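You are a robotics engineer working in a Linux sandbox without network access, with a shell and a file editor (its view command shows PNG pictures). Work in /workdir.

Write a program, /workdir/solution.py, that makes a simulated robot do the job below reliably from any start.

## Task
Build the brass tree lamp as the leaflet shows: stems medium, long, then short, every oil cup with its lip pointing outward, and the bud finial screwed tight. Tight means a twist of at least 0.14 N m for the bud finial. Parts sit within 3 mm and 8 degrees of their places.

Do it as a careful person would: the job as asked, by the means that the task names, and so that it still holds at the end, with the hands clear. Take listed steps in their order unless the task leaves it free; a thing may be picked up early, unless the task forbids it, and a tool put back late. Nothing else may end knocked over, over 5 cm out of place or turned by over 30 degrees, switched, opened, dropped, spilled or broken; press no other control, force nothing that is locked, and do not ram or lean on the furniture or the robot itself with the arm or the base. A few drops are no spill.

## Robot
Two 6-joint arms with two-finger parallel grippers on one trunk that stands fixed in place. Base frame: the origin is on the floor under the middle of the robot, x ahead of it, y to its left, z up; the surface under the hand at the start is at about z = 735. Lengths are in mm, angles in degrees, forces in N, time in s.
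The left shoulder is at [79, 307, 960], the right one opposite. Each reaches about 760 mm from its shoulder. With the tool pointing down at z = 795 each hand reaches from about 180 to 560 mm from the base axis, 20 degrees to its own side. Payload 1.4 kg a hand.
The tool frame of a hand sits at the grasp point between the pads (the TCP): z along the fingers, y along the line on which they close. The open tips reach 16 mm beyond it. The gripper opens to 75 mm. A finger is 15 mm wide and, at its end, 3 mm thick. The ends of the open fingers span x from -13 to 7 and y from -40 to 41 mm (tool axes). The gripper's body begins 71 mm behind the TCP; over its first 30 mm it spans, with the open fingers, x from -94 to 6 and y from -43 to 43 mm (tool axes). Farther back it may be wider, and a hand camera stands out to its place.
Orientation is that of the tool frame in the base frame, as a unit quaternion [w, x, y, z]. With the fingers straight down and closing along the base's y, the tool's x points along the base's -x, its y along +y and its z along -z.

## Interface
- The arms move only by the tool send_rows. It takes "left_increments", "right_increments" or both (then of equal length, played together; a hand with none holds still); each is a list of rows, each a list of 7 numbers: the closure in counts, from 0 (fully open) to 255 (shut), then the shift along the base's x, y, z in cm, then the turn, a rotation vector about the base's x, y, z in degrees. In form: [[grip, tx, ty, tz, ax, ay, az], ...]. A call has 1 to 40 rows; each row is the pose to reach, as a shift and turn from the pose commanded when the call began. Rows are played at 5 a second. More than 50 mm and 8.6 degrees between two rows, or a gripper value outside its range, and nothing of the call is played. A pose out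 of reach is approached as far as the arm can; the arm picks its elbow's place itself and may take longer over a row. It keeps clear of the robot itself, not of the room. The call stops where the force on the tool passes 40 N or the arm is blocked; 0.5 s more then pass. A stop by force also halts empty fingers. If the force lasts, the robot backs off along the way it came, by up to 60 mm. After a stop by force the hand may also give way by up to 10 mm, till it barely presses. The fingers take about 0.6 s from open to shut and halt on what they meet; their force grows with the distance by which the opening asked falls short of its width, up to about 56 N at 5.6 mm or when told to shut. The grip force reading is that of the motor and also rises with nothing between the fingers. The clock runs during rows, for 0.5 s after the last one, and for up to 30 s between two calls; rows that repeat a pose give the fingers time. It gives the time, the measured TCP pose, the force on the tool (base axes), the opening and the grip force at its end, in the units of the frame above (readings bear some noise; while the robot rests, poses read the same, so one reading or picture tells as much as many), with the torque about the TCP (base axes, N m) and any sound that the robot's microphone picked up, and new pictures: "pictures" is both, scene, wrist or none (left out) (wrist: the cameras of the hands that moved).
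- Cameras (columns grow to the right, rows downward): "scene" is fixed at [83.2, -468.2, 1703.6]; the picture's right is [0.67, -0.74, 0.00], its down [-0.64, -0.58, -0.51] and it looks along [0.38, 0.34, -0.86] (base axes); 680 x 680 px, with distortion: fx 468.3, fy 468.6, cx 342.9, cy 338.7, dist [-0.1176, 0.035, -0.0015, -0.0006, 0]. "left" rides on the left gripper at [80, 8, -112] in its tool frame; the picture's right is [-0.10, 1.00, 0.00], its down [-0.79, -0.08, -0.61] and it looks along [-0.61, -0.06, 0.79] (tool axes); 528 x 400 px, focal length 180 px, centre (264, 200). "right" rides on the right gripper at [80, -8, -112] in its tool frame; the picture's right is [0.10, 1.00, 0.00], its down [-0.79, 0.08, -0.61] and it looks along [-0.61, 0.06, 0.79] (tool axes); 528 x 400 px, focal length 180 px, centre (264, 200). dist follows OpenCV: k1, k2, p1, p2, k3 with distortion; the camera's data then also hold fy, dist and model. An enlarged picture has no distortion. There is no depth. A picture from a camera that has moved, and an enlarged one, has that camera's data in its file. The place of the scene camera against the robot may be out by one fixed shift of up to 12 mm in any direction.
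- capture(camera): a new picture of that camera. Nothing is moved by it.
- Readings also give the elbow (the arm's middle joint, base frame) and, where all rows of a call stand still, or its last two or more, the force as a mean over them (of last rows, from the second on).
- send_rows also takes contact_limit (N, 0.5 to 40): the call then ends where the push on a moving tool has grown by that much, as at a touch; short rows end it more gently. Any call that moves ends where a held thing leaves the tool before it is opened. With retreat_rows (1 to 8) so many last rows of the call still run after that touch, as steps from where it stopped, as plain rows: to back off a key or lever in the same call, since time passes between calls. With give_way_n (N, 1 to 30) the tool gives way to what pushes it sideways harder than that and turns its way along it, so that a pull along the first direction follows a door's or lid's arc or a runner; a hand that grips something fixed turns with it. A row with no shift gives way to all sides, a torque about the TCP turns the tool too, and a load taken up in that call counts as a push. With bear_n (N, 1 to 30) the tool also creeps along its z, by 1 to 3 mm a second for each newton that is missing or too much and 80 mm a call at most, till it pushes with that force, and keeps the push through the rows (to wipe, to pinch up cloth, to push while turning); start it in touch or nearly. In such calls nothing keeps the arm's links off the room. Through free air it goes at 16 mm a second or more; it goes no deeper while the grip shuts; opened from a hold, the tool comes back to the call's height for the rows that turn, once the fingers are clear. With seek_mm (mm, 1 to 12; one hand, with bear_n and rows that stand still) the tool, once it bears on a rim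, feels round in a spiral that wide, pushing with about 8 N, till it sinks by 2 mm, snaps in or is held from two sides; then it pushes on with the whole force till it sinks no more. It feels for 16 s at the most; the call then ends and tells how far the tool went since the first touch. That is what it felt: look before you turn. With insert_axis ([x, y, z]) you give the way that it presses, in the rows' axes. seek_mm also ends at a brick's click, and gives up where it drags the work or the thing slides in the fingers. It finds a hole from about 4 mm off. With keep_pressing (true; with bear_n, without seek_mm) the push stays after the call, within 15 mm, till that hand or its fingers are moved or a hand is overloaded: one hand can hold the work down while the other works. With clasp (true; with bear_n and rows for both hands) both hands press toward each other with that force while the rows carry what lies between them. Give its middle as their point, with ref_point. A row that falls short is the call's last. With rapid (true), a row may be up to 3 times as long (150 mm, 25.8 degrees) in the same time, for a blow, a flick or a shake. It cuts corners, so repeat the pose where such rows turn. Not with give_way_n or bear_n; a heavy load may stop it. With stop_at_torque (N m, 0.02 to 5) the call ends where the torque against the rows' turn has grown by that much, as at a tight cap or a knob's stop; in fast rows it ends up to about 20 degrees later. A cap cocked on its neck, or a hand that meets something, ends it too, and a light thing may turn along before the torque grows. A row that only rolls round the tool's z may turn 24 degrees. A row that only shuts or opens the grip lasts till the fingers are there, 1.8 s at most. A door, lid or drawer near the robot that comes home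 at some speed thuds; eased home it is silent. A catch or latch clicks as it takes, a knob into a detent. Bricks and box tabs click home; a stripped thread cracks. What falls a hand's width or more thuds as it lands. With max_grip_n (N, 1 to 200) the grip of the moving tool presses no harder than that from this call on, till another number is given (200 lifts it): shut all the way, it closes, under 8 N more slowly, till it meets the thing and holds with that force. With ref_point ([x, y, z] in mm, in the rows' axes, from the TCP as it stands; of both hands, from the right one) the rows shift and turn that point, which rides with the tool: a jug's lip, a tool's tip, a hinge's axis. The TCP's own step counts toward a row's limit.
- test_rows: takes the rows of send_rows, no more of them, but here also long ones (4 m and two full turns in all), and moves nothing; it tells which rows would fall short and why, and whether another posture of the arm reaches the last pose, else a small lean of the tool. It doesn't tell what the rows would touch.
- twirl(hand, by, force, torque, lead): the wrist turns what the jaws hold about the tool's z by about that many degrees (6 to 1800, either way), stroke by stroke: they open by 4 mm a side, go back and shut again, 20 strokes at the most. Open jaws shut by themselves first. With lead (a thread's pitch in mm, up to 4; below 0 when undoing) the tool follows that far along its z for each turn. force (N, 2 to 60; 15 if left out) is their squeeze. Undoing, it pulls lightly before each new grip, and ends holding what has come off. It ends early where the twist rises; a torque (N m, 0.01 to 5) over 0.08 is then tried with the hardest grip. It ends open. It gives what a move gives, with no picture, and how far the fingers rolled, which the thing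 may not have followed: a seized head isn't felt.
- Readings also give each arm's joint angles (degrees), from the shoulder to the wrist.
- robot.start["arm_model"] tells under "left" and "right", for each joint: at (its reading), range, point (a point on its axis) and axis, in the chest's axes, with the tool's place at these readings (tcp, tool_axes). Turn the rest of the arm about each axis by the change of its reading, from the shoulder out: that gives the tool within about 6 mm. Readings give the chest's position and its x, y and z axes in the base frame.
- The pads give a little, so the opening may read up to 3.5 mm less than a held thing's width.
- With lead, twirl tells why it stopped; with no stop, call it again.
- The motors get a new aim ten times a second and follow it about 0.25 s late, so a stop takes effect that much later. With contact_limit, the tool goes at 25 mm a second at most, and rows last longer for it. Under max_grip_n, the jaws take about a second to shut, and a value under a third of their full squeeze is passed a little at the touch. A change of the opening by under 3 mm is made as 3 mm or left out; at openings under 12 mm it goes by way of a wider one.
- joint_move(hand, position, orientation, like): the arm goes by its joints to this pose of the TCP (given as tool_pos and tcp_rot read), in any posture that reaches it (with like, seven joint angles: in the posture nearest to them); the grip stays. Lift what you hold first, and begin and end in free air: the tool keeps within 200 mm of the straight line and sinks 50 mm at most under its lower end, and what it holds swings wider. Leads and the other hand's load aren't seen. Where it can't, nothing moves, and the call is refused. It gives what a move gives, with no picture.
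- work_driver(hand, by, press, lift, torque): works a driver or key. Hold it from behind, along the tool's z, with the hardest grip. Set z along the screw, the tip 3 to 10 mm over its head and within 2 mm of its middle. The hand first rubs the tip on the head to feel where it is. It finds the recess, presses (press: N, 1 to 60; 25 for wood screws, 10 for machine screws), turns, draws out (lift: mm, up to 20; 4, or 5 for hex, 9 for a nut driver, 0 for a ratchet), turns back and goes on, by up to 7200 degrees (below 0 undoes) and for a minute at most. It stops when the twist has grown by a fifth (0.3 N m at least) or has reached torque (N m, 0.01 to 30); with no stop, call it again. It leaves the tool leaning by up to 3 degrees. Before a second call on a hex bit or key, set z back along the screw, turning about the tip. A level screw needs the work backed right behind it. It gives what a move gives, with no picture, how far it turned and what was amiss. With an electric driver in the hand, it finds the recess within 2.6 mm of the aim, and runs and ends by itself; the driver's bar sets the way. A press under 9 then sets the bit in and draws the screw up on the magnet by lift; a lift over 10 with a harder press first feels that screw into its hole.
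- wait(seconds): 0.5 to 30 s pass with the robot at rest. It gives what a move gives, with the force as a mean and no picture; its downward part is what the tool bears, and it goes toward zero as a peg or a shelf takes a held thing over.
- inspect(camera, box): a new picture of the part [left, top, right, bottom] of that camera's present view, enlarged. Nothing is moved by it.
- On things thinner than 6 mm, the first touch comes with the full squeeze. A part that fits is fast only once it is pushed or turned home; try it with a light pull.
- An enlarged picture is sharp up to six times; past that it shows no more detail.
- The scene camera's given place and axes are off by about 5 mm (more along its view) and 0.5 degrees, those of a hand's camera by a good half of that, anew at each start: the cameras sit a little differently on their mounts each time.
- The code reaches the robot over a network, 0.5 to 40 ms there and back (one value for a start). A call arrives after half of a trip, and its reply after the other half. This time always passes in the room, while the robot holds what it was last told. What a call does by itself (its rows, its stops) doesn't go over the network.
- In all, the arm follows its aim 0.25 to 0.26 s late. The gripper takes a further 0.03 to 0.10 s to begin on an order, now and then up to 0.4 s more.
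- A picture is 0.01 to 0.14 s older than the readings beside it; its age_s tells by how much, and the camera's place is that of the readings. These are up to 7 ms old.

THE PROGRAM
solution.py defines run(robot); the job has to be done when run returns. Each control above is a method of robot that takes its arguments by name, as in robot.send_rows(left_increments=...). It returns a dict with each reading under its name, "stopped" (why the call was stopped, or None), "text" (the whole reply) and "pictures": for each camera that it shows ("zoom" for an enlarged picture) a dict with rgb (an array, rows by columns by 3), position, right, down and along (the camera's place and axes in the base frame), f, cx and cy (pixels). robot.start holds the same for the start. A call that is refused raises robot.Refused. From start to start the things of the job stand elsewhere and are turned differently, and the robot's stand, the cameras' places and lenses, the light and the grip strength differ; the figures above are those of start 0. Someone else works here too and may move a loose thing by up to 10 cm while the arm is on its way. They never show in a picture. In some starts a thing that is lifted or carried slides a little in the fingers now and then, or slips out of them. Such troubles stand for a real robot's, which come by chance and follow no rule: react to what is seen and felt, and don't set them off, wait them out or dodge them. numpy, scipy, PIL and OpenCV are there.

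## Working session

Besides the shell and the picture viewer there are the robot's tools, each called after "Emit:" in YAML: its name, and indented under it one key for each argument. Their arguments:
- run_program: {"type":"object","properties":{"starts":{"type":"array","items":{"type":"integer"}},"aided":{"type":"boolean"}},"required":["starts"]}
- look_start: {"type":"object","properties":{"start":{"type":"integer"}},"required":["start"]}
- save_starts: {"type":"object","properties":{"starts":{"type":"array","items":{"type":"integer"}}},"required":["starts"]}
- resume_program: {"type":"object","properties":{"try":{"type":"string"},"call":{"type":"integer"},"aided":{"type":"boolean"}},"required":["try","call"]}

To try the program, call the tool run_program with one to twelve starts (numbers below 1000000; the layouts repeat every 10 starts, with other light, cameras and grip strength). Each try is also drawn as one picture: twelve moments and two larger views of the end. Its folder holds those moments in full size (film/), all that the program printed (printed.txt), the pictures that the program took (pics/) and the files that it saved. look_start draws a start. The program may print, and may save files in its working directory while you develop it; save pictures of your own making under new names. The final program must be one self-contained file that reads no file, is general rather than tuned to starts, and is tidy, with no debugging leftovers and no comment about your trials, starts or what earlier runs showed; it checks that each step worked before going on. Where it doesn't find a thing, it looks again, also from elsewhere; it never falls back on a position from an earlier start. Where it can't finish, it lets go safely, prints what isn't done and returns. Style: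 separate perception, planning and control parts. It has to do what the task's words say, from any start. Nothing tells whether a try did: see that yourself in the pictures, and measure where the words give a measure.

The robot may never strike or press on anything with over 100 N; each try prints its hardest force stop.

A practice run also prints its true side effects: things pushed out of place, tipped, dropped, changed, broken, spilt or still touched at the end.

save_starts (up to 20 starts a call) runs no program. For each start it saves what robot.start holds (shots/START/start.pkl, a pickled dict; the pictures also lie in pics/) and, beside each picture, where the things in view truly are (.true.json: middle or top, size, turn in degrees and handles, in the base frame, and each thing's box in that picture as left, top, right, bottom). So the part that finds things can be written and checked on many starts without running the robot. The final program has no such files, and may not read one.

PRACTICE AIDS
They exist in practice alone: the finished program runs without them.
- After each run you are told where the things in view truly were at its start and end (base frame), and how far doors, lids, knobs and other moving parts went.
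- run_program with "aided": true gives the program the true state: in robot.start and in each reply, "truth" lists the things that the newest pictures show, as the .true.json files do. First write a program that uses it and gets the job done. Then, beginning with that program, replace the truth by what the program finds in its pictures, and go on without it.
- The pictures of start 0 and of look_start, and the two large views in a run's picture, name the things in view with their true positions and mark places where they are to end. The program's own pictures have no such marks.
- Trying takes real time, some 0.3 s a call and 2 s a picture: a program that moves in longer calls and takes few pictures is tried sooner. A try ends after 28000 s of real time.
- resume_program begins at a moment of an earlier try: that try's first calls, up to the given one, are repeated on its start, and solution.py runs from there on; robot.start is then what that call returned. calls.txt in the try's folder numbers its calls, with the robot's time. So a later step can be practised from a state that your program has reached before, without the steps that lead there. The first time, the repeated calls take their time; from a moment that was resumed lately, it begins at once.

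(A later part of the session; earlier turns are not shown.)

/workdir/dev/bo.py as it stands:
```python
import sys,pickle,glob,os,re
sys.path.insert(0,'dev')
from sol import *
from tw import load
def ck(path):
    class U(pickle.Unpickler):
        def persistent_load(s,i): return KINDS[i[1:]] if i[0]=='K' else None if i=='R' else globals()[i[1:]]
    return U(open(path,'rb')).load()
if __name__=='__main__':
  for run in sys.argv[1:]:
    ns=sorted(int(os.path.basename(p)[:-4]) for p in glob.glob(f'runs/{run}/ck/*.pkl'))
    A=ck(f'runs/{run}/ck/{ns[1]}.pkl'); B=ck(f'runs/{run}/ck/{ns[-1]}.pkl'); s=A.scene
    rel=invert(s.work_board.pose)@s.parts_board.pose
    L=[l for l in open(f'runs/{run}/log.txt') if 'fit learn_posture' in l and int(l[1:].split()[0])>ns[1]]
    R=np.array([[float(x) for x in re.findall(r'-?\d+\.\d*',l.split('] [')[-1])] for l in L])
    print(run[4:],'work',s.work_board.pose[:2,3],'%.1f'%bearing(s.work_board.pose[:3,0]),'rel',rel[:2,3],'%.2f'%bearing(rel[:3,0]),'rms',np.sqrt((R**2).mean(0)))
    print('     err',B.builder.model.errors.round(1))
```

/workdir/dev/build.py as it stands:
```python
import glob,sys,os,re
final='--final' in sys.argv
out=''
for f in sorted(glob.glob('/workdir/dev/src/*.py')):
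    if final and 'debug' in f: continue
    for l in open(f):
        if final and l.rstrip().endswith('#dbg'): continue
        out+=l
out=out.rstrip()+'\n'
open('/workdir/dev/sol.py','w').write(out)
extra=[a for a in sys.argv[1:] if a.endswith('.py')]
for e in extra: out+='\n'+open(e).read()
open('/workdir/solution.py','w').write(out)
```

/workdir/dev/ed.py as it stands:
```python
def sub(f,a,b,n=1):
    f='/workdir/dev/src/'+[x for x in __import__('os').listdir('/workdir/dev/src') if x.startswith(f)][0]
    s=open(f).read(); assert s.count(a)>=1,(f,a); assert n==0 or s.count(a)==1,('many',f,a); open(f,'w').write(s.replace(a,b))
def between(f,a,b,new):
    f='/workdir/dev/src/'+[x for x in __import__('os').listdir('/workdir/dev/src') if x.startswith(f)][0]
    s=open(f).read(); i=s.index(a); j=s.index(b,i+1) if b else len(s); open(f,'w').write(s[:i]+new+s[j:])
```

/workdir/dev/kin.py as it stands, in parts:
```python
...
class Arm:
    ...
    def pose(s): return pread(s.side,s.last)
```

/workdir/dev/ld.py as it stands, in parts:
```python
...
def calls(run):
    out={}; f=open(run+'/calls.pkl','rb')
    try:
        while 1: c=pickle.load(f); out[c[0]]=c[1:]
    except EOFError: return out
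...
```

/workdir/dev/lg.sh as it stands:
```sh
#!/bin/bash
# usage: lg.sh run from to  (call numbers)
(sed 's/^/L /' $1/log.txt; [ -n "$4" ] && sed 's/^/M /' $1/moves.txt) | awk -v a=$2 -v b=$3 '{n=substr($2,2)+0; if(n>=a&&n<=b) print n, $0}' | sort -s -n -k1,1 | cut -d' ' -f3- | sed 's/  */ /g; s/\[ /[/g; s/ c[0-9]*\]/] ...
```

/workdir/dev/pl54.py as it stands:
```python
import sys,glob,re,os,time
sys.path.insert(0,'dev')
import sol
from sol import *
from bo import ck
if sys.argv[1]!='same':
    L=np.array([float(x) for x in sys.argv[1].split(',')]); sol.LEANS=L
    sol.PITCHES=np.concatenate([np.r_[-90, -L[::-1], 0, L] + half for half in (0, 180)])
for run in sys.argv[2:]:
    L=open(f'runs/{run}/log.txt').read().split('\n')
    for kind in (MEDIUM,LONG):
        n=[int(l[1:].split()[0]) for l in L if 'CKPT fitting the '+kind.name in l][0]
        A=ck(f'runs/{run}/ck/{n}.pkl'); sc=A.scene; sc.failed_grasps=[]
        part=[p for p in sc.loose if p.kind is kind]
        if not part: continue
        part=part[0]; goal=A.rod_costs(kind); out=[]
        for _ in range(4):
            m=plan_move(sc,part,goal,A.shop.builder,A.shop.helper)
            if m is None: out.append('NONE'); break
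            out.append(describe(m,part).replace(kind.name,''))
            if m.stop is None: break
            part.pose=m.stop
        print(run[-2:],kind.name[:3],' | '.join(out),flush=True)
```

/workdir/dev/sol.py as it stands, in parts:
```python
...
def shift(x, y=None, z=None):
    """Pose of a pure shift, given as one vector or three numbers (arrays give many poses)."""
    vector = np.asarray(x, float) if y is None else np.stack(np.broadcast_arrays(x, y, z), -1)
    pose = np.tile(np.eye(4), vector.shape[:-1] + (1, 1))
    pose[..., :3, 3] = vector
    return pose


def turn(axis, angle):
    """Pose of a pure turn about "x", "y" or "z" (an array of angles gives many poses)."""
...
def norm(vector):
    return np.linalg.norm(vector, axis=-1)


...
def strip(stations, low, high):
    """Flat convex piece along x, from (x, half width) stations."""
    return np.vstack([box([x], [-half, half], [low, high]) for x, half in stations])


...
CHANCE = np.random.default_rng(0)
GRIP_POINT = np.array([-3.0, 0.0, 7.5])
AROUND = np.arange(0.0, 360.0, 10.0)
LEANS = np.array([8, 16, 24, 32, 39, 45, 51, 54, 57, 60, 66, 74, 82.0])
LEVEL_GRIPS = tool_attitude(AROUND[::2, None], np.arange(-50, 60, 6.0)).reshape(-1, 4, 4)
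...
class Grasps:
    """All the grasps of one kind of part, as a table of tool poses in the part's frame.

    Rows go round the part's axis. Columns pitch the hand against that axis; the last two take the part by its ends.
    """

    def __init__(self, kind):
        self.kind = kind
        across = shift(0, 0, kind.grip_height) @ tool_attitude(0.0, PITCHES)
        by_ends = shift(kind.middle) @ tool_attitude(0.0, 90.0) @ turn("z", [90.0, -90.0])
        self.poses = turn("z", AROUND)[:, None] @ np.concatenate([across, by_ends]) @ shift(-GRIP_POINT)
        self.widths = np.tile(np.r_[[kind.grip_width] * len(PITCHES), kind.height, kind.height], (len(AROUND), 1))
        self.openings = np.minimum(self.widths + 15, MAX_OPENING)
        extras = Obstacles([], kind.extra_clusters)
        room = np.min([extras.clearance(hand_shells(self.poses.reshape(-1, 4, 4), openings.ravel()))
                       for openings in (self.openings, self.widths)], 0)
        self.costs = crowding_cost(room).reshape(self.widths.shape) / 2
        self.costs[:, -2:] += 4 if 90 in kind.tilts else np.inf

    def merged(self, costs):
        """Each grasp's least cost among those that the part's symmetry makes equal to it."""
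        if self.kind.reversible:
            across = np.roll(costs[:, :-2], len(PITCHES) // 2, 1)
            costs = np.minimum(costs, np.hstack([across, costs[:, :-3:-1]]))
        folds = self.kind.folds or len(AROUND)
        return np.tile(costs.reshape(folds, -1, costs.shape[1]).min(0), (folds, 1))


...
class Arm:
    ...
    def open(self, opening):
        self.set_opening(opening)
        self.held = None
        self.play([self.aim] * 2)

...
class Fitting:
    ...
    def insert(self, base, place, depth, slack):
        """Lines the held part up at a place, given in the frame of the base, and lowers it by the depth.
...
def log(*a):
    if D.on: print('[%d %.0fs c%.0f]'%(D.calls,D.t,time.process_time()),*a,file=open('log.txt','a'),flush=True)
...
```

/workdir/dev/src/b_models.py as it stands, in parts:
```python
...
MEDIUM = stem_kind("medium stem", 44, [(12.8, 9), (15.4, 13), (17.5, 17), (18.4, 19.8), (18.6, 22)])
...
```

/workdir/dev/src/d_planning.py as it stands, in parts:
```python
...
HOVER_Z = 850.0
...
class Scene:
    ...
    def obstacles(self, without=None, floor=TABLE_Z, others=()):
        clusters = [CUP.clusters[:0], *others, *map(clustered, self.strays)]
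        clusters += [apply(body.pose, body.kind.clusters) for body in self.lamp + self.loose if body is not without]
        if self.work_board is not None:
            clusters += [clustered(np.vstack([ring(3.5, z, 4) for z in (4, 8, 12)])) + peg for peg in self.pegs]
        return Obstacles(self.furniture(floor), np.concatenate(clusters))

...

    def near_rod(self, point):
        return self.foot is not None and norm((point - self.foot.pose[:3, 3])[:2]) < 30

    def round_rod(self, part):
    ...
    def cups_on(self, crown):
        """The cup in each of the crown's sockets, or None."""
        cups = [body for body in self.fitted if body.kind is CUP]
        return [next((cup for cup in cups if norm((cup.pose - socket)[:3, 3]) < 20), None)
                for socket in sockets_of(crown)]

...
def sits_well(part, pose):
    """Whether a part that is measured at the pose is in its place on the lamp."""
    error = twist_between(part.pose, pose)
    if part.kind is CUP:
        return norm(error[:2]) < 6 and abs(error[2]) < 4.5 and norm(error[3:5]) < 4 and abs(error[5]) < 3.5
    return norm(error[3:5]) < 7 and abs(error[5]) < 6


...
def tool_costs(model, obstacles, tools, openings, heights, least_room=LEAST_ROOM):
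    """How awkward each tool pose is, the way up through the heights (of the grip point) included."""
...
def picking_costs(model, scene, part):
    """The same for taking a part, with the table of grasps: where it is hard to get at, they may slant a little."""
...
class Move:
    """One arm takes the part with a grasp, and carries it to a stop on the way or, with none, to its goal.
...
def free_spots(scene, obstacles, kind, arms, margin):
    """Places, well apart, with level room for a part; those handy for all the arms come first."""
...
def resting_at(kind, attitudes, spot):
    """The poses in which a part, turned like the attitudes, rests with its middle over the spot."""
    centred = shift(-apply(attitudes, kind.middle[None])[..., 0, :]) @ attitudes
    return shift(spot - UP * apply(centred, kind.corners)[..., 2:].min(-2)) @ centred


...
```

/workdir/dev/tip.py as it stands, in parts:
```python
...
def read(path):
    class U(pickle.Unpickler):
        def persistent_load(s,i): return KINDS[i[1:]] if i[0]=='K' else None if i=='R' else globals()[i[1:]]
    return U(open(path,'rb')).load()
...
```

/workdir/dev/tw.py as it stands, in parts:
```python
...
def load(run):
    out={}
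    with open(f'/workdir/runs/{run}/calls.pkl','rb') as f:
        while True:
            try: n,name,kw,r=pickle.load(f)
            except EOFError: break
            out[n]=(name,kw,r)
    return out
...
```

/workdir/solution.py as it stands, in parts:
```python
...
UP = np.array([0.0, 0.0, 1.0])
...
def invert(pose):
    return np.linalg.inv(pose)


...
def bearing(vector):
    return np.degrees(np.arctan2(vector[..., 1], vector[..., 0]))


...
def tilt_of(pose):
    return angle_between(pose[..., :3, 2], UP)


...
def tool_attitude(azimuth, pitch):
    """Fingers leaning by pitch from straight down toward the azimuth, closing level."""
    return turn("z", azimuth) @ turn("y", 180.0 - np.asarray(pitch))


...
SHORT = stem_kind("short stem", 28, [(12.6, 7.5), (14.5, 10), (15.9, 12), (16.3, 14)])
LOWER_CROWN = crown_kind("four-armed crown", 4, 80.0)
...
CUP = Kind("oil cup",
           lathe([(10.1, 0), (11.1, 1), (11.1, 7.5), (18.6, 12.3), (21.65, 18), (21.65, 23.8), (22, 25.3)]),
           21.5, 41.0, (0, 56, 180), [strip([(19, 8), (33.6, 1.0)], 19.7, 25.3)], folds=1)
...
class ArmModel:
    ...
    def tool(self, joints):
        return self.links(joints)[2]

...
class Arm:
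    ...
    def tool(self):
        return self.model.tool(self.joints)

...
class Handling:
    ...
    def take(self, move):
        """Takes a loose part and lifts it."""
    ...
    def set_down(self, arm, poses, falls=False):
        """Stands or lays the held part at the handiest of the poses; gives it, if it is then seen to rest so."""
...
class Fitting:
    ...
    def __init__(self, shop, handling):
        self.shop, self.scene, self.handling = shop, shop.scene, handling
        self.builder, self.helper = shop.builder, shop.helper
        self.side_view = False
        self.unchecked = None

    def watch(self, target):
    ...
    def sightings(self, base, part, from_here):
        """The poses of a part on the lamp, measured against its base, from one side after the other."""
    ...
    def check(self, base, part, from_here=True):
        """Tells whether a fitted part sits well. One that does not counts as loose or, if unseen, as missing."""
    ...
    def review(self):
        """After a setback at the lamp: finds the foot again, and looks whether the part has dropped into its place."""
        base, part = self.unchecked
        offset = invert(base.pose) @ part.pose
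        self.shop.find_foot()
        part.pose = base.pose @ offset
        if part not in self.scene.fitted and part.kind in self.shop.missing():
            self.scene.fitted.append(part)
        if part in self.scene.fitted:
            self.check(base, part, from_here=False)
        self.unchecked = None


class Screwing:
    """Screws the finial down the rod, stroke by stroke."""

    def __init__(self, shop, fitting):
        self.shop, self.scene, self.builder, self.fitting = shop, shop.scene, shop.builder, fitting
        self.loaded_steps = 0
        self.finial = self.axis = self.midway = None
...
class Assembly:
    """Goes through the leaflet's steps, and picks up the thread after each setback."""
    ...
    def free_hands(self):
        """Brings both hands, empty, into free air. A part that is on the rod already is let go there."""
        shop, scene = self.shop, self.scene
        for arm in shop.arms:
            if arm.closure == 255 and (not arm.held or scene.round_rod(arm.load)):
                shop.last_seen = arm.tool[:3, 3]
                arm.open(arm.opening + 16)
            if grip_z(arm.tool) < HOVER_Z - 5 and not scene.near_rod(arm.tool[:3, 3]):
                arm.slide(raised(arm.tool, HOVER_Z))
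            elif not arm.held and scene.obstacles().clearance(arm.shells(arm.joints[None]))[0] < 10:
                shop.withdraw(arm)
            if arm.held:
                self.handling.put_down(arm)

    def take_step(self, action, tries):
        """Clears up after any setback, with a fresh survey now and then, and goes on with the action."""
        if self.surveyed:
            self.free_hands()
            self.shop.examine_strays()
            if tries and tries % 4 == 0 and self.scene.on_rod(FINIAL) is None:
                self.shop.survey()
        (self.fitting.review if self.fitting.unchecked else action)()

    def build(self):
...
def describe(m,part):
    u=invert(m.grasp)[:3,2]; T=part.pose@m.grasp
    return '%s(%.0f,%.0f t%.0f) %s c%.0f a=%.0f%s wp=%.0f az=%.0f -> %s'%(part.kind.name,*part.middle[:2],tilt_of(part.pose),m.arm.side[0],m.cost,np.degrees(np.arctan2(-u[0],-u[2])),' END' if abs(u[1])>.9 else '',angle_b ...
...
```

```bash
cd /workdir/dev; cat > e62.py <<'E'
from ed import *
sub('d_','GRIP_POINT = np.array([-3.0, 0.0, 7.5])\n','GRIP_POINT = np.array([-3.0, 0.0, 7.5])\nSHALLOW_GRIP_POINT = np.array([-2.0, 0.0, 11.0])\n')
sub('d_','45, 51, 54, 57, 60, 66, 74, 82.0]','45, 51, 55.5, 57, 60, 66, 74, 82]')
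sub('d_','''    Rows go round the part's axis. Columns pitch the hand against that axis; the last two take the part by its ends.
''','''    Rows go round the part's axis. Columns pitch the hand against that axis; the last two take the part by its ends.
    The medium stem goes farthest down the rod, and is held nearer the tips so that the rod passes the hand's body.
''')
sub('d_','''        self.poses = turn("z", AROUND)[:, None] @ np.concatenate([across, by_ends]) @ shift(-GRIP_POINT)
''','''        point = SHALLOW_GRIP_POINT if kind is MEDIUM else GRIP_POINT
        self.poses = turn("z", AROUND)[:, None] @ np.concatenate([across, by_ends]) @ shift(-point)
''')
E
python3 e62.py; cd ..; python3 dev/build.py; sed -i 's/for kind in (MEDIUM,LONG)/for kind in (MEDIUM,LOWER_CROWN,LONG)/' dev/pl54.py
(python3 dev/pl54.py same 023_start70 023_start71 023_start72 023_start73 023_start74 023_start75 > /tmp/a.txt &  python3 dev/pl54.py same 022_start66 022_start67 023_start78 023_start79 022_start64 022_start53 > /tmp/b.txt; wait); cat /tmp/a.txt /tmp/b.txt | sort -k2,2 -s | cut -c1-230
```

```text
70 fou (525,125 t0) r c16 a=57 wp=57 az=85 -> goal
71 fou (498,234 t0) r c18 a=57 wp=57 az=75 -> goal
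72 fou (536,77 t0) r c16 a=57 wp=57 az=83 -> goal
73 fou (506,79 t0) r c16 a=57 wp=57 az=86 -> goal
74 fou (438,50 t0) r c14 a=57 wp=57 az=14 -> goal
75 fou (502,182 t0) r c16 a=57 wp=57 az=87 -> goal
66 fou (513,130 t0) r c15 a=57 wp=57 az=86 -> goal
67 fou (521,130 t0) r c15 a=57 wp=57 az=85 -> goal
78 fou (486,237 t1) r c17 a=57 wp=57 az=62 -> goal
79 fou (482,136 t0) r c15 a=57 wp=57 az=90 -> goal
64 fou (446,50 t0) r c14 a=57 wp=57 az=13 -> goal
53 fou (506,77 t0) r c15 a=57 wp=57 az=86 -> goal
70 lon (634,-522 t91) r c14 a=129 wp=38 az=-4 -> (400,74 t0) | (400,74 t0) r c2 a=56 wp=56 az=50 -> goal
71 lon (512,-313 t1) r c4 a=56 wp=55 az=57 -> goal
72 lon (488,-493 t0) r c4 a=56 wp=55 az=48 -> goal
73 lon (589,-483 t0) r c3 a=56 wp=56 az=-18 -> goal
74 lon (557,-465 t0) r c4 a=56 wp=55 az=60 -> goal
75 lon (339,-344 t91) r c9 a=-106 wp=17 az=3 -> goal
66 lon (572,-424 t0) r c4 a=56 wp=56 az=-19 -> goal
67 lon (573,-426 t0) r c4 a=56 wp=56 az=-11 -> goal
78 lon (498,-421 t0) r c3 a=56 wp=56 az=-11 -> goal
79 lon (566,-385 t0) r c4 a=56 wp=55 az=74 -> goal
64 lon (562,-467 t0) r c5 a=56 wp=55 az=60 -> goal
53 lon (588,-485 t0) r c3 a=56 wp=56 az=-11 -> goal
70 med (667,-382 t0) r c21 a=45 wp=45 az=-8 -> (388,-89 t0) | (388,-89 t0) r c13 a=56 wp=56 az=30 -> goal
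71 med (623,-259 t0) r c16 a=39 wp=39 az=8 -> (400,-391 t0) | (400,-391 t0) r c7 a=57 wp=57 az=-30 -> goal
72 med (629,-314 t0) r c17 a=45 wp=45 az=-52 -> (412,-436 t0) | (412,-436 t0) r c7 a=57 wp=57 az=-20 -> goal
73 med (615,-316 t0) r c17 a=56 wp=56 az=-72 -> goal
74 med (632,-377 t0) r c21 a=32 wp=32 az=-10 -> (364,-614 t0) | (364,-614 t0) r c13 a=56 wp=56 az=-50 -> goal
75 med (617,-248 t0) r c22 a=32 wp=32 az=17 -> (340,-574 t0) | (340,-574 t0) r c13 a=56 wp=56 az=-60 -> goal
66 med (644,-320 t0) r c22 a=32 wp=32 az=11 -> (376,-73 t0) | (376,-73 t0) r c13 a=56 wp=56 az=40 -> goal
67 med (641,-250 t83) r c25 a=114 wp=39 az=15 -> (274,-626 t90) | (292,-613 t90) r c4 a=66 wp=24 az=37 -> goal
78 med (646,-217 t91) r c18 a=123 wp=32 az=4 -> (350,-562 t90) | (364,-544 t90) r c4 a=66 wp=24 az=51 -> goal
79 med (583,-241 t0) r c12 a=56 wp=56 az=-50 -> goal
64 med (638,-379 t0) r c22 a=32 wp=32 az=-11 -> (292,-615 t0) | (292,-615 t0) r c13 a=56 wp=56 az=-70 -> goal
53 med (615,-318 t0) r c21 a=57 wp=57 az=-70 -> goal
```

```bash
cd /workdir; cat > dev/sl.py <<'E'
import sys,glob,re,os
sys.path.insert(0,'dev')
import numpy as np
from tw import load
for d in sys.argv[1:]:
    run=os.path.basename(d)
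    if not os.path.exists(d+'/calls.pkl'): continue
    C=load(run); L=open(d+'/log.txt').read().split('\n'); ks=sorted(C)
    foot=next((t['centre'] for k in ks for t in C[k][2].get('truth',[]) if t['name']=='lamp foot'),None)
    picks=sum('gripped' in l for l in L); out=[]
    for i,l in enumerate(L):
        if 'left the tool' in l and 'STOPPED' in l:
            n=int(l[1:].split()[0]); g=[x for x in L[:i] if 'gripped' in x][-1]; gn=int(g[1:].split()[0])
            side='left' if 'left_increments' in C[n][1] else 'right'
            p=np.array(C[n][2][side+'_tool_pos']); p0=np.array(C[gn][2][side+'_tool_pos'])
            out.append('%s +%d calls dt%.0f d%.0f z%.0f rod%.0f'%(g.split('gripped')[1].split('width')[0].strip()[:6],n-gn,C[n][2]['time']-C[gn][2]['time'],np.linalg.norm(p-p0),p[2],np.linalg.norm(p[:2]-foot[:2])))
    print(run,picks,' | '.join(out))
E
python3 dev/sl.py runs/01[2-9]_* runs/02[0-3]_* 2>&1 | awk 'NF>2'; ls -d runs/01[89]_* runs/02[023]_* | wc -l
```

```text
012_start0 17 medium +1 calls dt2 d64 z821 rod221 | oil cu +3 calls dt5 d244 z866 rod358
012_start3 11 medium +1 calls dt2 d92 z861 rod244 | oil cu +1 calls dt1 d59 z839 rod544
018_start31 23 medium +1 calls dt1 d58 z822 rod174 | long s +1 calls dt3 d73 z854 rod166
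018_start33 27 oil cu +1 calls dt2 d70 z841 rod359 | oil cu +1 calls dt1 d46 z1000 rod64 | oil cu +1 calls dt1 d34 z995 rod72
018_start36 32 medium +1 calls dt2 d66 z824 rod173 | oil cu +1 calls dt2 d83 z844 rod377
019_start47 31 oil cu +1 calls dt2 d84 z856 rod524 | oil cu +1 calls dt3 d62 z818 rod558 | oil cu +1 calls dt2 d79 z853 rod347 | bud fi +1 calls dt1 d35 z819 rod198
019_start48 23 medium +1 calls dt2 d70 z827 rod177
020_start51 21 bud fi +6 calls dt10 d501 z783 rod429
Traceback (most recent call last):
  File "/workdir/dev/sl.py", line 8, in <module>
    C=load(run); L=open(d+'/log.txt').read().split('\n'); ks=sorted(C)
FileNotFoundError: [Errno 2] No such file or directory: 'runs/021_start53/log.txt'
32
```

```bash
cd /workdir; python3 dev/sl.py runs/02[23]_* 2>&1 | awk 'NF>2'; grep -h "SETBACK" runs/01[89]_*/log.txt runs/02[023]_*/log.txt | sed 's/.*SETBACK//' | sort | uniq -c | sort -rn | head -30; dev/lg.sh runs/018_start33 0 9999 | grep -n -B6 -A22 "left the tool" | grep -v "fit learn" | sed -n 30,90p | cut -c1-170
```

```text
022_start64 24 oil cu +1 calls dt2 d70 z846 rod621 | oil cu +1 calls dt2 d98 z850 rod647
022_start66 25 bud fi +3 calls dt8 d593 z966 rod396 | oil cu +1 calls dt1 d52 z816 rod305 | short  +4 calls dt9 d233 z982 rod186
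023_start74 25 oil cu +1 calls dt3 d94 z862 rod320 | oil cu +1 calls dt1 d70 z853 rod465
023_start75 24 medium +1 calls dt2 d92 z853 rod388 | oil cu +1 calls dt2 d72 z848 rod339
023_start79 22 short  +1 calls dt3 d89 z858 rod274
     42  the oil cup is not where it was 
     13  the oil cup slipped out of the fingers 
     13  the oil cup is not under the hand 
     11  the medium stem is not where it was 
     11  no way to set the medium stem down 
     11  a pose is out of reach 
      7  the cup does not sit well in the fingers 
      7  no way to take the oil cup 
      6  the oil cup needs another grasp 
      6  no oil cup is to be found 
      5  the bud finial needs another grasp 
      5  the bud finial is not under the hand 
      4  the medium stem slipped out of the fingers 
      4  the bud finial is not where it was 
      3  the oil cup and its place are not to be seen 
      3  the four-armed crown needs another grasp 
      3  the bud finial slipped out of the fingers 
      2  the short stem slipped out of the fingers 
      2  the oil cup does not go into its place 
      2  the oil cup did not stay in its place 
      2  the medium stem needs another grasp 
      1  the three-armed crown is not under the hand 
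      1  the spot for the medium stem is not free 
      1  the short stem is not where it was 
      1  the right camera does not see its board well 
      1  the medium stem is not under the hand 
      1  the medium stem does not line up 
      1  the medium stem did not stay in its place 
      1  the long stem slipped out of the fingers 
      1  the finial is not to be seen on the rod 
--
292-[630 783s] SETBACK the oil cup did not stay in its place 
293-[630 783s] ==== CKPT setting a cup on the three-armed crown
294-[630 783s] MOVE oil cup(447,-362 t3) r c6 a=16 wp=15 az=44 -> goal
295-[633 787s] look oil cup 0.80 [0.54 -0.22 3.97 0.64 1.31 0.39]
296-[635 788s] look oil cup 0.77 [0.32 0.03 5.8 0.92 -0.52 -1.1]
297-[638 794s] gripped oil cup width 40.5 of 41.0 [-0.11 -0. 0.04 -0.44 0.22 0.28]
298:[639 795s] STOPPED row 4 (right hand): the held thing left the tool; the commanded pose is now the measured one
299-[639 795s] SETBACK the oil cup slipped out of the fingers 
300-[639 795s] ==== CKPT setting a cup on the three-armed crown
301-[718 895s] MOVE oil cup(330,213 t55) l c21 a=-24 wp=33 az=53 -> (304,77 t0)
302-[721 898s] look oil cup 0.90 [-1.63 0.93 0.83 -0.51 -1.23 -1.1]
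303-[723 900s] look oil cup 0.94 [0.91 -1.05 -0.57 -0.11 -0.22 0.6]
304-[726 905s] gripped oil cup width 41.1 of 41.0 [-0.3 -0.34 0.04 -0.42 -0.16 0.73]
305-[728 907s] in hand oil cup 0.91 [0.25 -0.78 -0.16 1.08 0.15 -0.03] width 41.1
306-[733 913s] in hand oil cup 0.95 [0.68 -1.37 -0.24 -0.21 -0.15 -0.62] width 41.1
307-[736 916s] down F [-0.5 0.3 -1.4] M [-0.04 0. -0.01] lag [-0.2 -0.14 0.05 0.8 0.1 1.3]
308-[740 919s] look oil cup 0.94 [-0.01 -0.08 0.89 -0.31 0.01 2.58]
309-[740 919s] MOVE oil cup(304,77 t0) r c5 a=16 wp=16 az=41 -> goal
310-[744 931s] look oil cup 0.58 [-0.34 0.17 -0.49 1.42 -4.11 -2.11]
311-[746 933s] look oil cup 0.57 [-0.04 0.54 1.42 -0.02 -0.35 0.92]
312-[749 939s] gripped oil cup width 41.7 of 41.0 [0.1 0.15 0.25 -0.67 0.89 0.87]
313-[751 940s] in hand oil cup 0.67 [0.09 -0.51 2.03 1.12 -0.01 -4.08] width 41.7
314-[753 947s] in hand oil cup 0.51 [-0.17 1.58 2.92 0.1 -0.24 -0.45] width 41.7
315-[757 954s] sight 0.50 0.73 [-2.61 -0.87 -4.58 -1.96 0.42 2.5]
316-[757 954s] line up [-1.42 -1.1 -4.42 3.13 -1.34 -3.37] base [-0.26 0.1 0.55 1.92 0.8 0.]
317-[760 955s] sight 0.29 0.76 [-1.02 0.47 2.34 -2.16 0.15 2.26]
318-[760 955s] SETBACK the oil cup and its place are not to be seen 
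319-[760 955s] ==== CKPT setting a cup on the three-armed crown
320-[765 961s] in hand oil cup 0.65 [1.72 0.13 1.03 3.38 -0.3 -3.77] width 41.7
--
327-[782 983s] CHECK oil cup 0.87 0.91 [-2.41 -1.75 -8.62 1.07 -0.78 1.66] base [0.86 -1.07 -0.45 -1.78 0.32 0.54]
328-[782 983s] ==== CKPT setting a cup on the three-armed crown
329-[782 983s] MOVE oil cup(449,-363 t2) r c7 a=32 wp=31 az=25 -> goal
330-[785 986s] look oil cup 0.90 [0.37 0.01 2.34 -6.4 -0.3 3.71]
331-[787 987s] look oil cup 0.93 [0.17 0.02 4.76 -1.35 -1.81 1.26]
332-[790 992s] gripped oil cup width 39.0 of 41.0 [0.14 0.22 0.24 -0.11 -0.83 0.39]
333:[791 993s] STOPPED row 4 (right hand): the held thing left the tool; the commanded pose is now the measured one
334-[791 993s] SETBACK the oil cup slipped out of the fingers 
335-[791 993s] ==== CKPT setting a cup on the three-armed crown
336-[870 1078s] MOVE oil cup(400,-524 t0) r c5 a=16 wp=16 az=-27 -> goal
337-[873 1080s] look oil cup 0.89 [-0.13 -0.07 -0.15 0.3 1.84 0.97]
338-[875 1081s] look oil cup 0.93 [0.02 -0.04 -0.06 -0.75 -0.32 -0.95]
339-[878 1086s] gripped oil cup width 41.4 of 41.0 [-0.25 -0.17 0.24 -0.12 -0.83 1.83]
340-[880 1088s] in hand oil cup 0.81 [-0.52 1.95 1.38 1.37 0.31 0.12] width 41.4
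341-[882 1091s] in hand oil cup 0.60 [1.84 -0.91 -1.77 -3.18 0.34 3.67] width 41.4
342-[886 1097s] sight 0.51 0.70 [-1.41 -0.03 -3.06 0.59 -0.06 -1.14]
343-[886 1097s] line up [0.12 0.06 -3.38 0.6 0.84 -8.77] base [0.39 -0.19 0.16 0.6 -0.65 -0.78]
344-[889 1099s] sight 0.48 0.80 [-0.81 -1.42 -2.12 -0.57 0.14 -0.31]
345-[889 1099s] line up [2.46 -0.13 -2.47 1.4 -0.44 -3.75] base [4.36 -1.29 0.04 1.74 0.14 0.45]
346-[892 1100s] sight 0.50 0.79 [-0.31 -0.22 0.44 0.05 0.25 -0.46]
347-[892 1100s] line up [0.82 -0.28 -0.56 1.61 -0.5 -3.53] base [4.43 -1.18 0.08 1.15 -0.64 -0.04]
348-[895 1101s] sight 0.48 0.79 [-0.18 0.04 1.34 -0.21 0.23 -0.03]
349-[895 1101s] line up [0.26 -0.5 1.42 1.41 -0.56 -3.34] base [4.53 -1. 0.44 1.14 0.79 -0.44]
350-[897 1105s] inserted 7.4 of 14.0
351-[897 1105s] entered F [-2.9 -1.6 25.1] M [0.14 0.12 0.03] lag [0.18 -0.91 -0.22 -2.24 1.33 12.71]
352-[901 1106s] sight 0.53 0.80 [1.52 -2.14 4.18 -1.48 -1.37 -1.74]
353-[901 1106s] line up [-2.11 1.23 6.74 -1.81 -0.84 -1.97] base [4.5 -1.28 1.65 1.01 0.73 -0.37]
354-[904 1107s] sight 0.52 0.78 [-0.1 0.6 1.78 0.06 0.34 0.12]
355-[904 1107s] line up [-0.19 -0.75 2.39 -1.22 -0.28 -2.01] base [4.2 -1.45 2.37 1.25 1.03 -1.14]
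```

```bash
cd /workdir; sed -n '/^class Move/,/^def free_spots/p;/^def plan_tipping/,/^def plan_move/p' dev/src/d_planning.py; sed -n '1,/def slide/p' dev/src/e_control.py; cat dev/build.py; ls dev/x*.py
```

```text
class Move:
    """One arm takes the part with a grasp, and carries it to a stop on the way or, with none, to its goal.

    falls: the part is meant to tip over when it is let go at the stop.
    """

    def __init__(self, arm, part, grasp, index, cost, stop, falls=False):
        grasps = grasps_of(part.kind)
        self.arm, self.part, self.grasp, self.cost, self.stop, self.falls = arm, part, grasp, cost, stop, falls
        self.width, self.opening = grasps.widths[index], grasps.openings[index]


def free_spots(scene, obstacles, kind, arms, margin):
def plan_tipping(scene, cup, picks, holds):
    """The cheapest move that lays an upturned cup on its side, from where it falls onto its foot or its flank."""
    obstacles, moves = scene.obstacles(cup), []
    for arm, costs in picks.items():
        spots = list(itertools.islice(free_spots(scene, obstacles, CUP, [arm], 50), 2))
        bests = [(row, column) for column in range(costs.shape[1]) for row in np.argsort(costs[:, column])[:3]]
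        for index, spot, fall in itertools.product(bests, spots, (2, 12)):
            grasp = holds[arm][index]
            attitudes = LEVEL_GRIPS @ invert(grasp)
            attitudes = attitudes[(tilt_of(attitudes) < 104) & (attitudes[:, 2, 0] > -0.3)]
            if np.isfinite(costs[index]) and len(attitudes):
                poses = resting_at(CUP, attitudes, spot + fall * UP)
                openings = np.full(len(poses), CUP.grip_width + 16)
                total = tool_costs(arm.model, obstacles, poses @ grasp, openings, [HOVER_Z]) + tilt_of(poses) / 4
                total += costs[index] + fall / 2
                moves.append(Move(arm, cup, grasp, index, total.min(), poses[np.argmin(total)], falls=True))
    return min((move for move in moves if np.isfinite(move.cost)), key=lambda move: move.cost, default=None)


def plan_move(scene, part, goal_costs, builder, helper, early=False):
# ======================================================================================
# Control: one arm with its gripper and camera
# ======================================================================================

ROWS_PER_SECOND = 5
WRIST_STIFFNESS = 0.14  # N m for each degree by which the hand trails its aim


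class Setback(Exception):
    """A step did not work out; the job looks again and goes on from what it finds."""


def camera_pose(shot):
    axes = np.array([shot["right"], shot["down"], shot["along"]]).T
    return make_pose(Rotation.from_matrix(axes).as_matrix(), shot["position"])


class Arm:
    """Plays paths of joints as rows, works the gripper and takes pictures."""

    def __init__(self, robot, side):
        self.robot, self.side, self.reply = robot, side, robot.start
        self.commanded = self.read_pose
        self.read_mount = invert(self.commanded) @ camera_pose(robot.start["pictures"][side])
        shoulder = np.r_[robot.start["arm_model"][side]["point"][0][:2], robot.start["chest position"][2]]
        self.model = ArmModel(shoulder, self.read_mount)
        self.closure, self.squeeze = 0.0, 200.0
        self.held = self.in_hand = self.taken_from = None

    def reading(self, name):
        return np.asarray(self.reply[f"{self.side}_{name}"], float)

    @property
    def read_pose(self):
        return make_pose(Rotation.from_quat(np.roll(self.reading("tcp_rot"), -1)).as_matrix(), self.reading("tool_pos"))

    @property
    def joints(self):
        return self.model.read_joints(self.read_pose)

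    @property
    def aim(self):
        return self.model.read_joints(self.commanded)

    @property
    def tool(self):
        return self.model.tool(self.joints)

    @property
    def opening(self):
        return float(self.reading("gripper_width"))

    @property
    def load(self):
        """The held part, where it is thought to be."""
        return Body.of(self.held, self.tool @ self.in_hand)

    def shells(self, joints):
        shells = self.model.shells(joints, self.opening)
        return shells + [(shells[0][0] @ self.in_hand, self.held.shell)] if self.held else shells

    @property
    def lag(self):
        """The twist from the aim to the tool. The joints are soft, so it tells of loads and touches."""
        return twist_between(self.commanded, self.read_pose)

    @property
    def twist(self):
        """The torque against a clockwise turn: the mean of the rough measures that motors and soft wrist give."""
        return (self.reading("moment")[2] + WRIST_STIFFNESS * self.lag[2]) / 2

    def play(self, rows_of_joints, **options):
        """Sends one row for each posture; gives why the robot stopped early, or None."""
        poses = self.model.read_pose(np.asarray(rows_of_joints))
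        for first in range(0, len(poses), 40):
            batch = poses[first:first + 40]
            twists = twist_between(self.commanded, batch)
            rows = np.c_[np.full(len(twists), self.closure), twists[:, 3:] / 10, twists[:, :3]]
            try:
                self.reply = self.robot.send_rows(**{f"{self.side}_increments": rows.tolist()}, pictures="none",
                                                  max_grip_n=self.squeeze, **options)
            except self.robot.Refused as refusal:
                raise Setback(f"the robot refused a move: {refusal}") from refusal
            stopped = self.reply["stopped"] or ("out of reach" if "out of reach" in self.reply["text"] else None)
            self.commanded = self.read_pose if stopped else batch[-1]
            if self.held and (self.opening < 10 or "left the tool" in (stopped or "")):
                kind, self.held = self.held, None
                raise Setback(f"the {kind.name} slipped out of the fingers")
            if stopped:
                return stopped
        return None

    def trust_reading(self):
        """In free air, empty and with no joint at its end, a lag means that the arm aims elsewhere than reckoned."""
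        size = max(norm(self.lag[3:]) / 2.8, norm(self.lag[:3]) / 0.9)
        if not self.held and size > 1 and self.model.leeway(self.aim) > 8:
            self.commanded = nudge(self.commanded, min(0.8, 1.6 / size) * self.lag)

    def follow(self, path, speed=170.0, **options):
        """Moves along a path of joints at that speed (mm/s), easing in and out."""
        dense = np.vstack([np.linspace(a, b, int(np.abs(a - b).max()) + 2) for a, b in zip(path, path[1:])])
        poses = self.model.read_pose(dense)
        steps = twist_between(poses[:-1], poses[1:])
        turns = np.maximum(norm(steps[:, :3]), np.abs(np.diff(dense, axis=0)).max(1) * 0.8)
        effort = np.r_[0, np.cumsum(np.maximum(norm(steps[:, 3:]) * ROWS_PER_SECOND / speed, turns / 7.8) + 1e-9)]
        count = int(effort[-1]) + 2
        pace = np.minimum(np.minimum(np.arange(count) + 0.5, np.arange(count)[::-1] + 0.5), 1.0)
        marks = np.cumsum(pace) / pace.sum() * effort[-1]
        return self.play(np.stack([np.interp(marks, effort, column) for column in dense.T], 1), **options)

    def _move_through(self, path, speed, **options):
        if self.model.leeway(path).min() < min(self.model.leeway(path[0]), 0) - 0.5:
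            raise Setback("a pose is out of reach")
        return self.follow(path, speed, **options)

    def aim_at(self, tool, speed, **options):
        """Moves the aim of the tool to a pose in a straight line."""
        return self._move_through(straight_path(self.model, self.model.tool(self.aim), tool), speed, **options)

    def slide(self, tool, speed=90.0, **options):
import glob,sys,os,re
final='--final' in sys.argv
out=''
for f in sorted(glob.glob('/workdir/dev/src/*.py')):
    if final and 'debug' in f: continue
    for l in open(f):
        if final and l.rstrip().endswith('#dbg'): continue
        out+=l
out=out.rstrip()+'\n'
open('/workdir/dev/sol.py','w').write(out)
extra=[a for a in sys.argv[1:] if a.endswith('.py')]
for e in extra: out+='\n'+open(e).read()
open('/workdir/solution.py','w').write(out)
dev/x1.py
dev/x2.py
dev/x3.py
dev/x4.py
dev/x7.py
```

```bash
cd /workdir/dev; sed -n '/^def sockets_of/,/^class Grasps/p' src/d_planning.py; cat > e63.py <<'E'
from ed import *
sub('g_','''        self.side_view = False
        self.unchecked = None
''','''        self.side_view = self.shaken = False
        self.unchecked = None
''')
sub('g_','''            self.check(base, part, from_here=False)
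        self.unchecked = None
''','''            self.check(base, part, from_here=False)
        self.unchecked = None

    def review_cups(self):
        """After a part has fallen on the lamp: looks whether the cups are still in their places."""
        self.shaken = False
        for crown in list(self.scene.fitted):
            for cup in filter(None, self.scene.cups_on(crown)):
                self.check(crown, cup, from_here=False)
''')
sub('g_','''                shop.last_seen = arm.tool[:3, 3]
                arm.open(arm.opening + 16)
''','''                shop.last_seen = arm.tool[:3, 3]
                self.fitting.shaken |= not arm.held and scene.near_rod(shop.last_seen, 130)
                arm.open(arm.opening + 16)
''')
sub('g_','''        (self.fitting.review if self.fitting.unchecked else action)()
''','''        if self.fitting.unchecked:
            self.fitting.review()
        elif self.fitting.shaken:
            self.fitting.review_cups()
        else:
            action()
''')
sub('d_','''    def near_rod(self, point):
        return self.foot is not None and norm((point - self.foot.pose[:3, 3])[:2]) < 30
''','''    def near_rod(self, point, distance=30.0):
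        return self.foot is not None and norm((point - self.foot.pose[:3, 3])[:2]) < distance
''')
E
python3 e63.py; cat > x8.py <<'E'
# dev only: turns a cup upside down at some starts, and logs a look at all cups
START=int(os.getcwd().split('start')[-1]) if 'start' in os.getcwd() else -1
_stack=Assembly.stack
def upset(A):
    shop,scene=A.shop,A.scene; arm=shop.helper; best=None
    cups=[c for c in scene.loose if c.kind is CUP and tilt_of(c.pose)<10]
    for cup in cups[:4]:
        costs,holds=picking_costs(arm.model,scene,cup); obstacles=scene.obstacles(cup)
        spots=list(itertools.islice(free_spots(scene,obstacles,CUP,[arm],50),2))
        bests=[(row,column) for column in range(costs.shape[1]) for row in np.argsort(costs[:,column])[:2]]
        for index,spot,fall in itertools.product(bests,spots,(4,20)):
            if not np.isfinite(costs[index]): continue
            grasp=holds[index]; att=tool_attitude(AROUND[::2,None],np.arange(-70,80,6.0)).reshape(-1,4,4)@invert(grasp); att=att[tilt_of(att)>112]
            if not len(att): continue
            poses=resting_at(CUP,att,spot+fall*UP)
            total=tool_costs(arm.model,obstacles,poses@grasp,np.full(len(poses),57.),[HOVER_Z])+(180-tilt_of(poses))+costs[index]+fall/2
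            if np.isfinite(total.min()) and (best is None or total.min()<best.cost): best=Move(arm,cup,grasp,index,total.min(),poses[np.argmin(total)],True)
    log('UPSET',best and describe(best,best.part))
    A.handling.take(best); A.handling.set_down(arm,best.stop[None],True)
def stack(self,kind):
    if kind is LOWER_CROWN and START%2==0 and getattr(self,'upsets',0)<1:
        self.upsets=getattr(self,'upsets',0)+1; upset(self)
    if kind is SHORT and not getattr(self,'looked',0):
        self.looked=1
        for crown in list(self.scene.fitted):
            for cup in filter(None,self.scene.cups_on(crown)):
                log('RECHECK',crown.kind.name,bearing(cup.pose[:3,0]).round(),any(sits_well(cup,p) for p in self.fitting.sightings(crown,cup,False)))
    _stack(self,kind)
Assembly.stack=stack
E
cd ..; python3 dev/build.py dev/x8.py; cat > /tmp/t.py <<'E'
import sys,os; sys.path.insert(0,'/workdir'); sys.path.insert(0,'/workdir/dev')
import solution as S, sol
from bo import ck
for k in ('upset',): exec(open('/workdir/dev/x8.py').read(), sol.__dict__)
L=open('/workdir/runs/023_start70/log.txt').read().split('\n')
n=[int(l[1:].split()[0]) for l in L if 'CKPT fitting the four' in l][0]
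A=ck(f'/workdir/runs/023_start70/ck/{n}.pkl'); sol.log=print
A.handling.take=lambda m:None; A.handling.set_down=lambda *a:None
import time; t=time.time(); sol.upset(A); print(time.time()-t)
E
python3 /tmp/t.py
```

```text
def sockets_of(crown):
    """The poses of a crown's cups, each with its lip outward."""
    count = crown.kind.folds if crown.kind.reach else 0
    return [crown.pose @ turn("z", 360.0 * k / count) @ shift(crown.kind.reach, 0, SOCKET_FLOOR) for k in range(count)]


def sits_well(part, pose):
    """Whether a part that is measured at the pose is in its place on the lamp."""
    error = twist_between(part.pose, pose)
    if part.kind is CUP:
        return norm(error[:2]) < 6 and abs(error[2]) < 4.5 and norm(error[3:5]) < 4 and abs(error[5]) < 3.5
    return norm(error[3:5]) < 7 and abs(error[5]) < 6


class Grasps:
UPSET oil cup(392,330 t0) l c91 a=57 wp=57 az=31 -> (271,-50 t115)
1.462083339691162
```

```bash
cd /workdir; sed -i 's/(180-tilt_of(poses))/4*(180-tilt_of(poses))/; s/(4,20))/(4,20,35))/; s/np.arange(-70,80,6.0)/np.arange(-70,90,6.0)/; s/getattr(self,.upsets.,0)<1:/getattr(self,"upsets",0)<1:/' dev/x8.py; python3 /tmp/t.py; python3 dev/build.py dev/x8.py
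```

```text
UPSET oil cup(392,330 t0) l c267 a=60 wp=60 az=21 -> (275,-51 t130)
2.331822156906128
```

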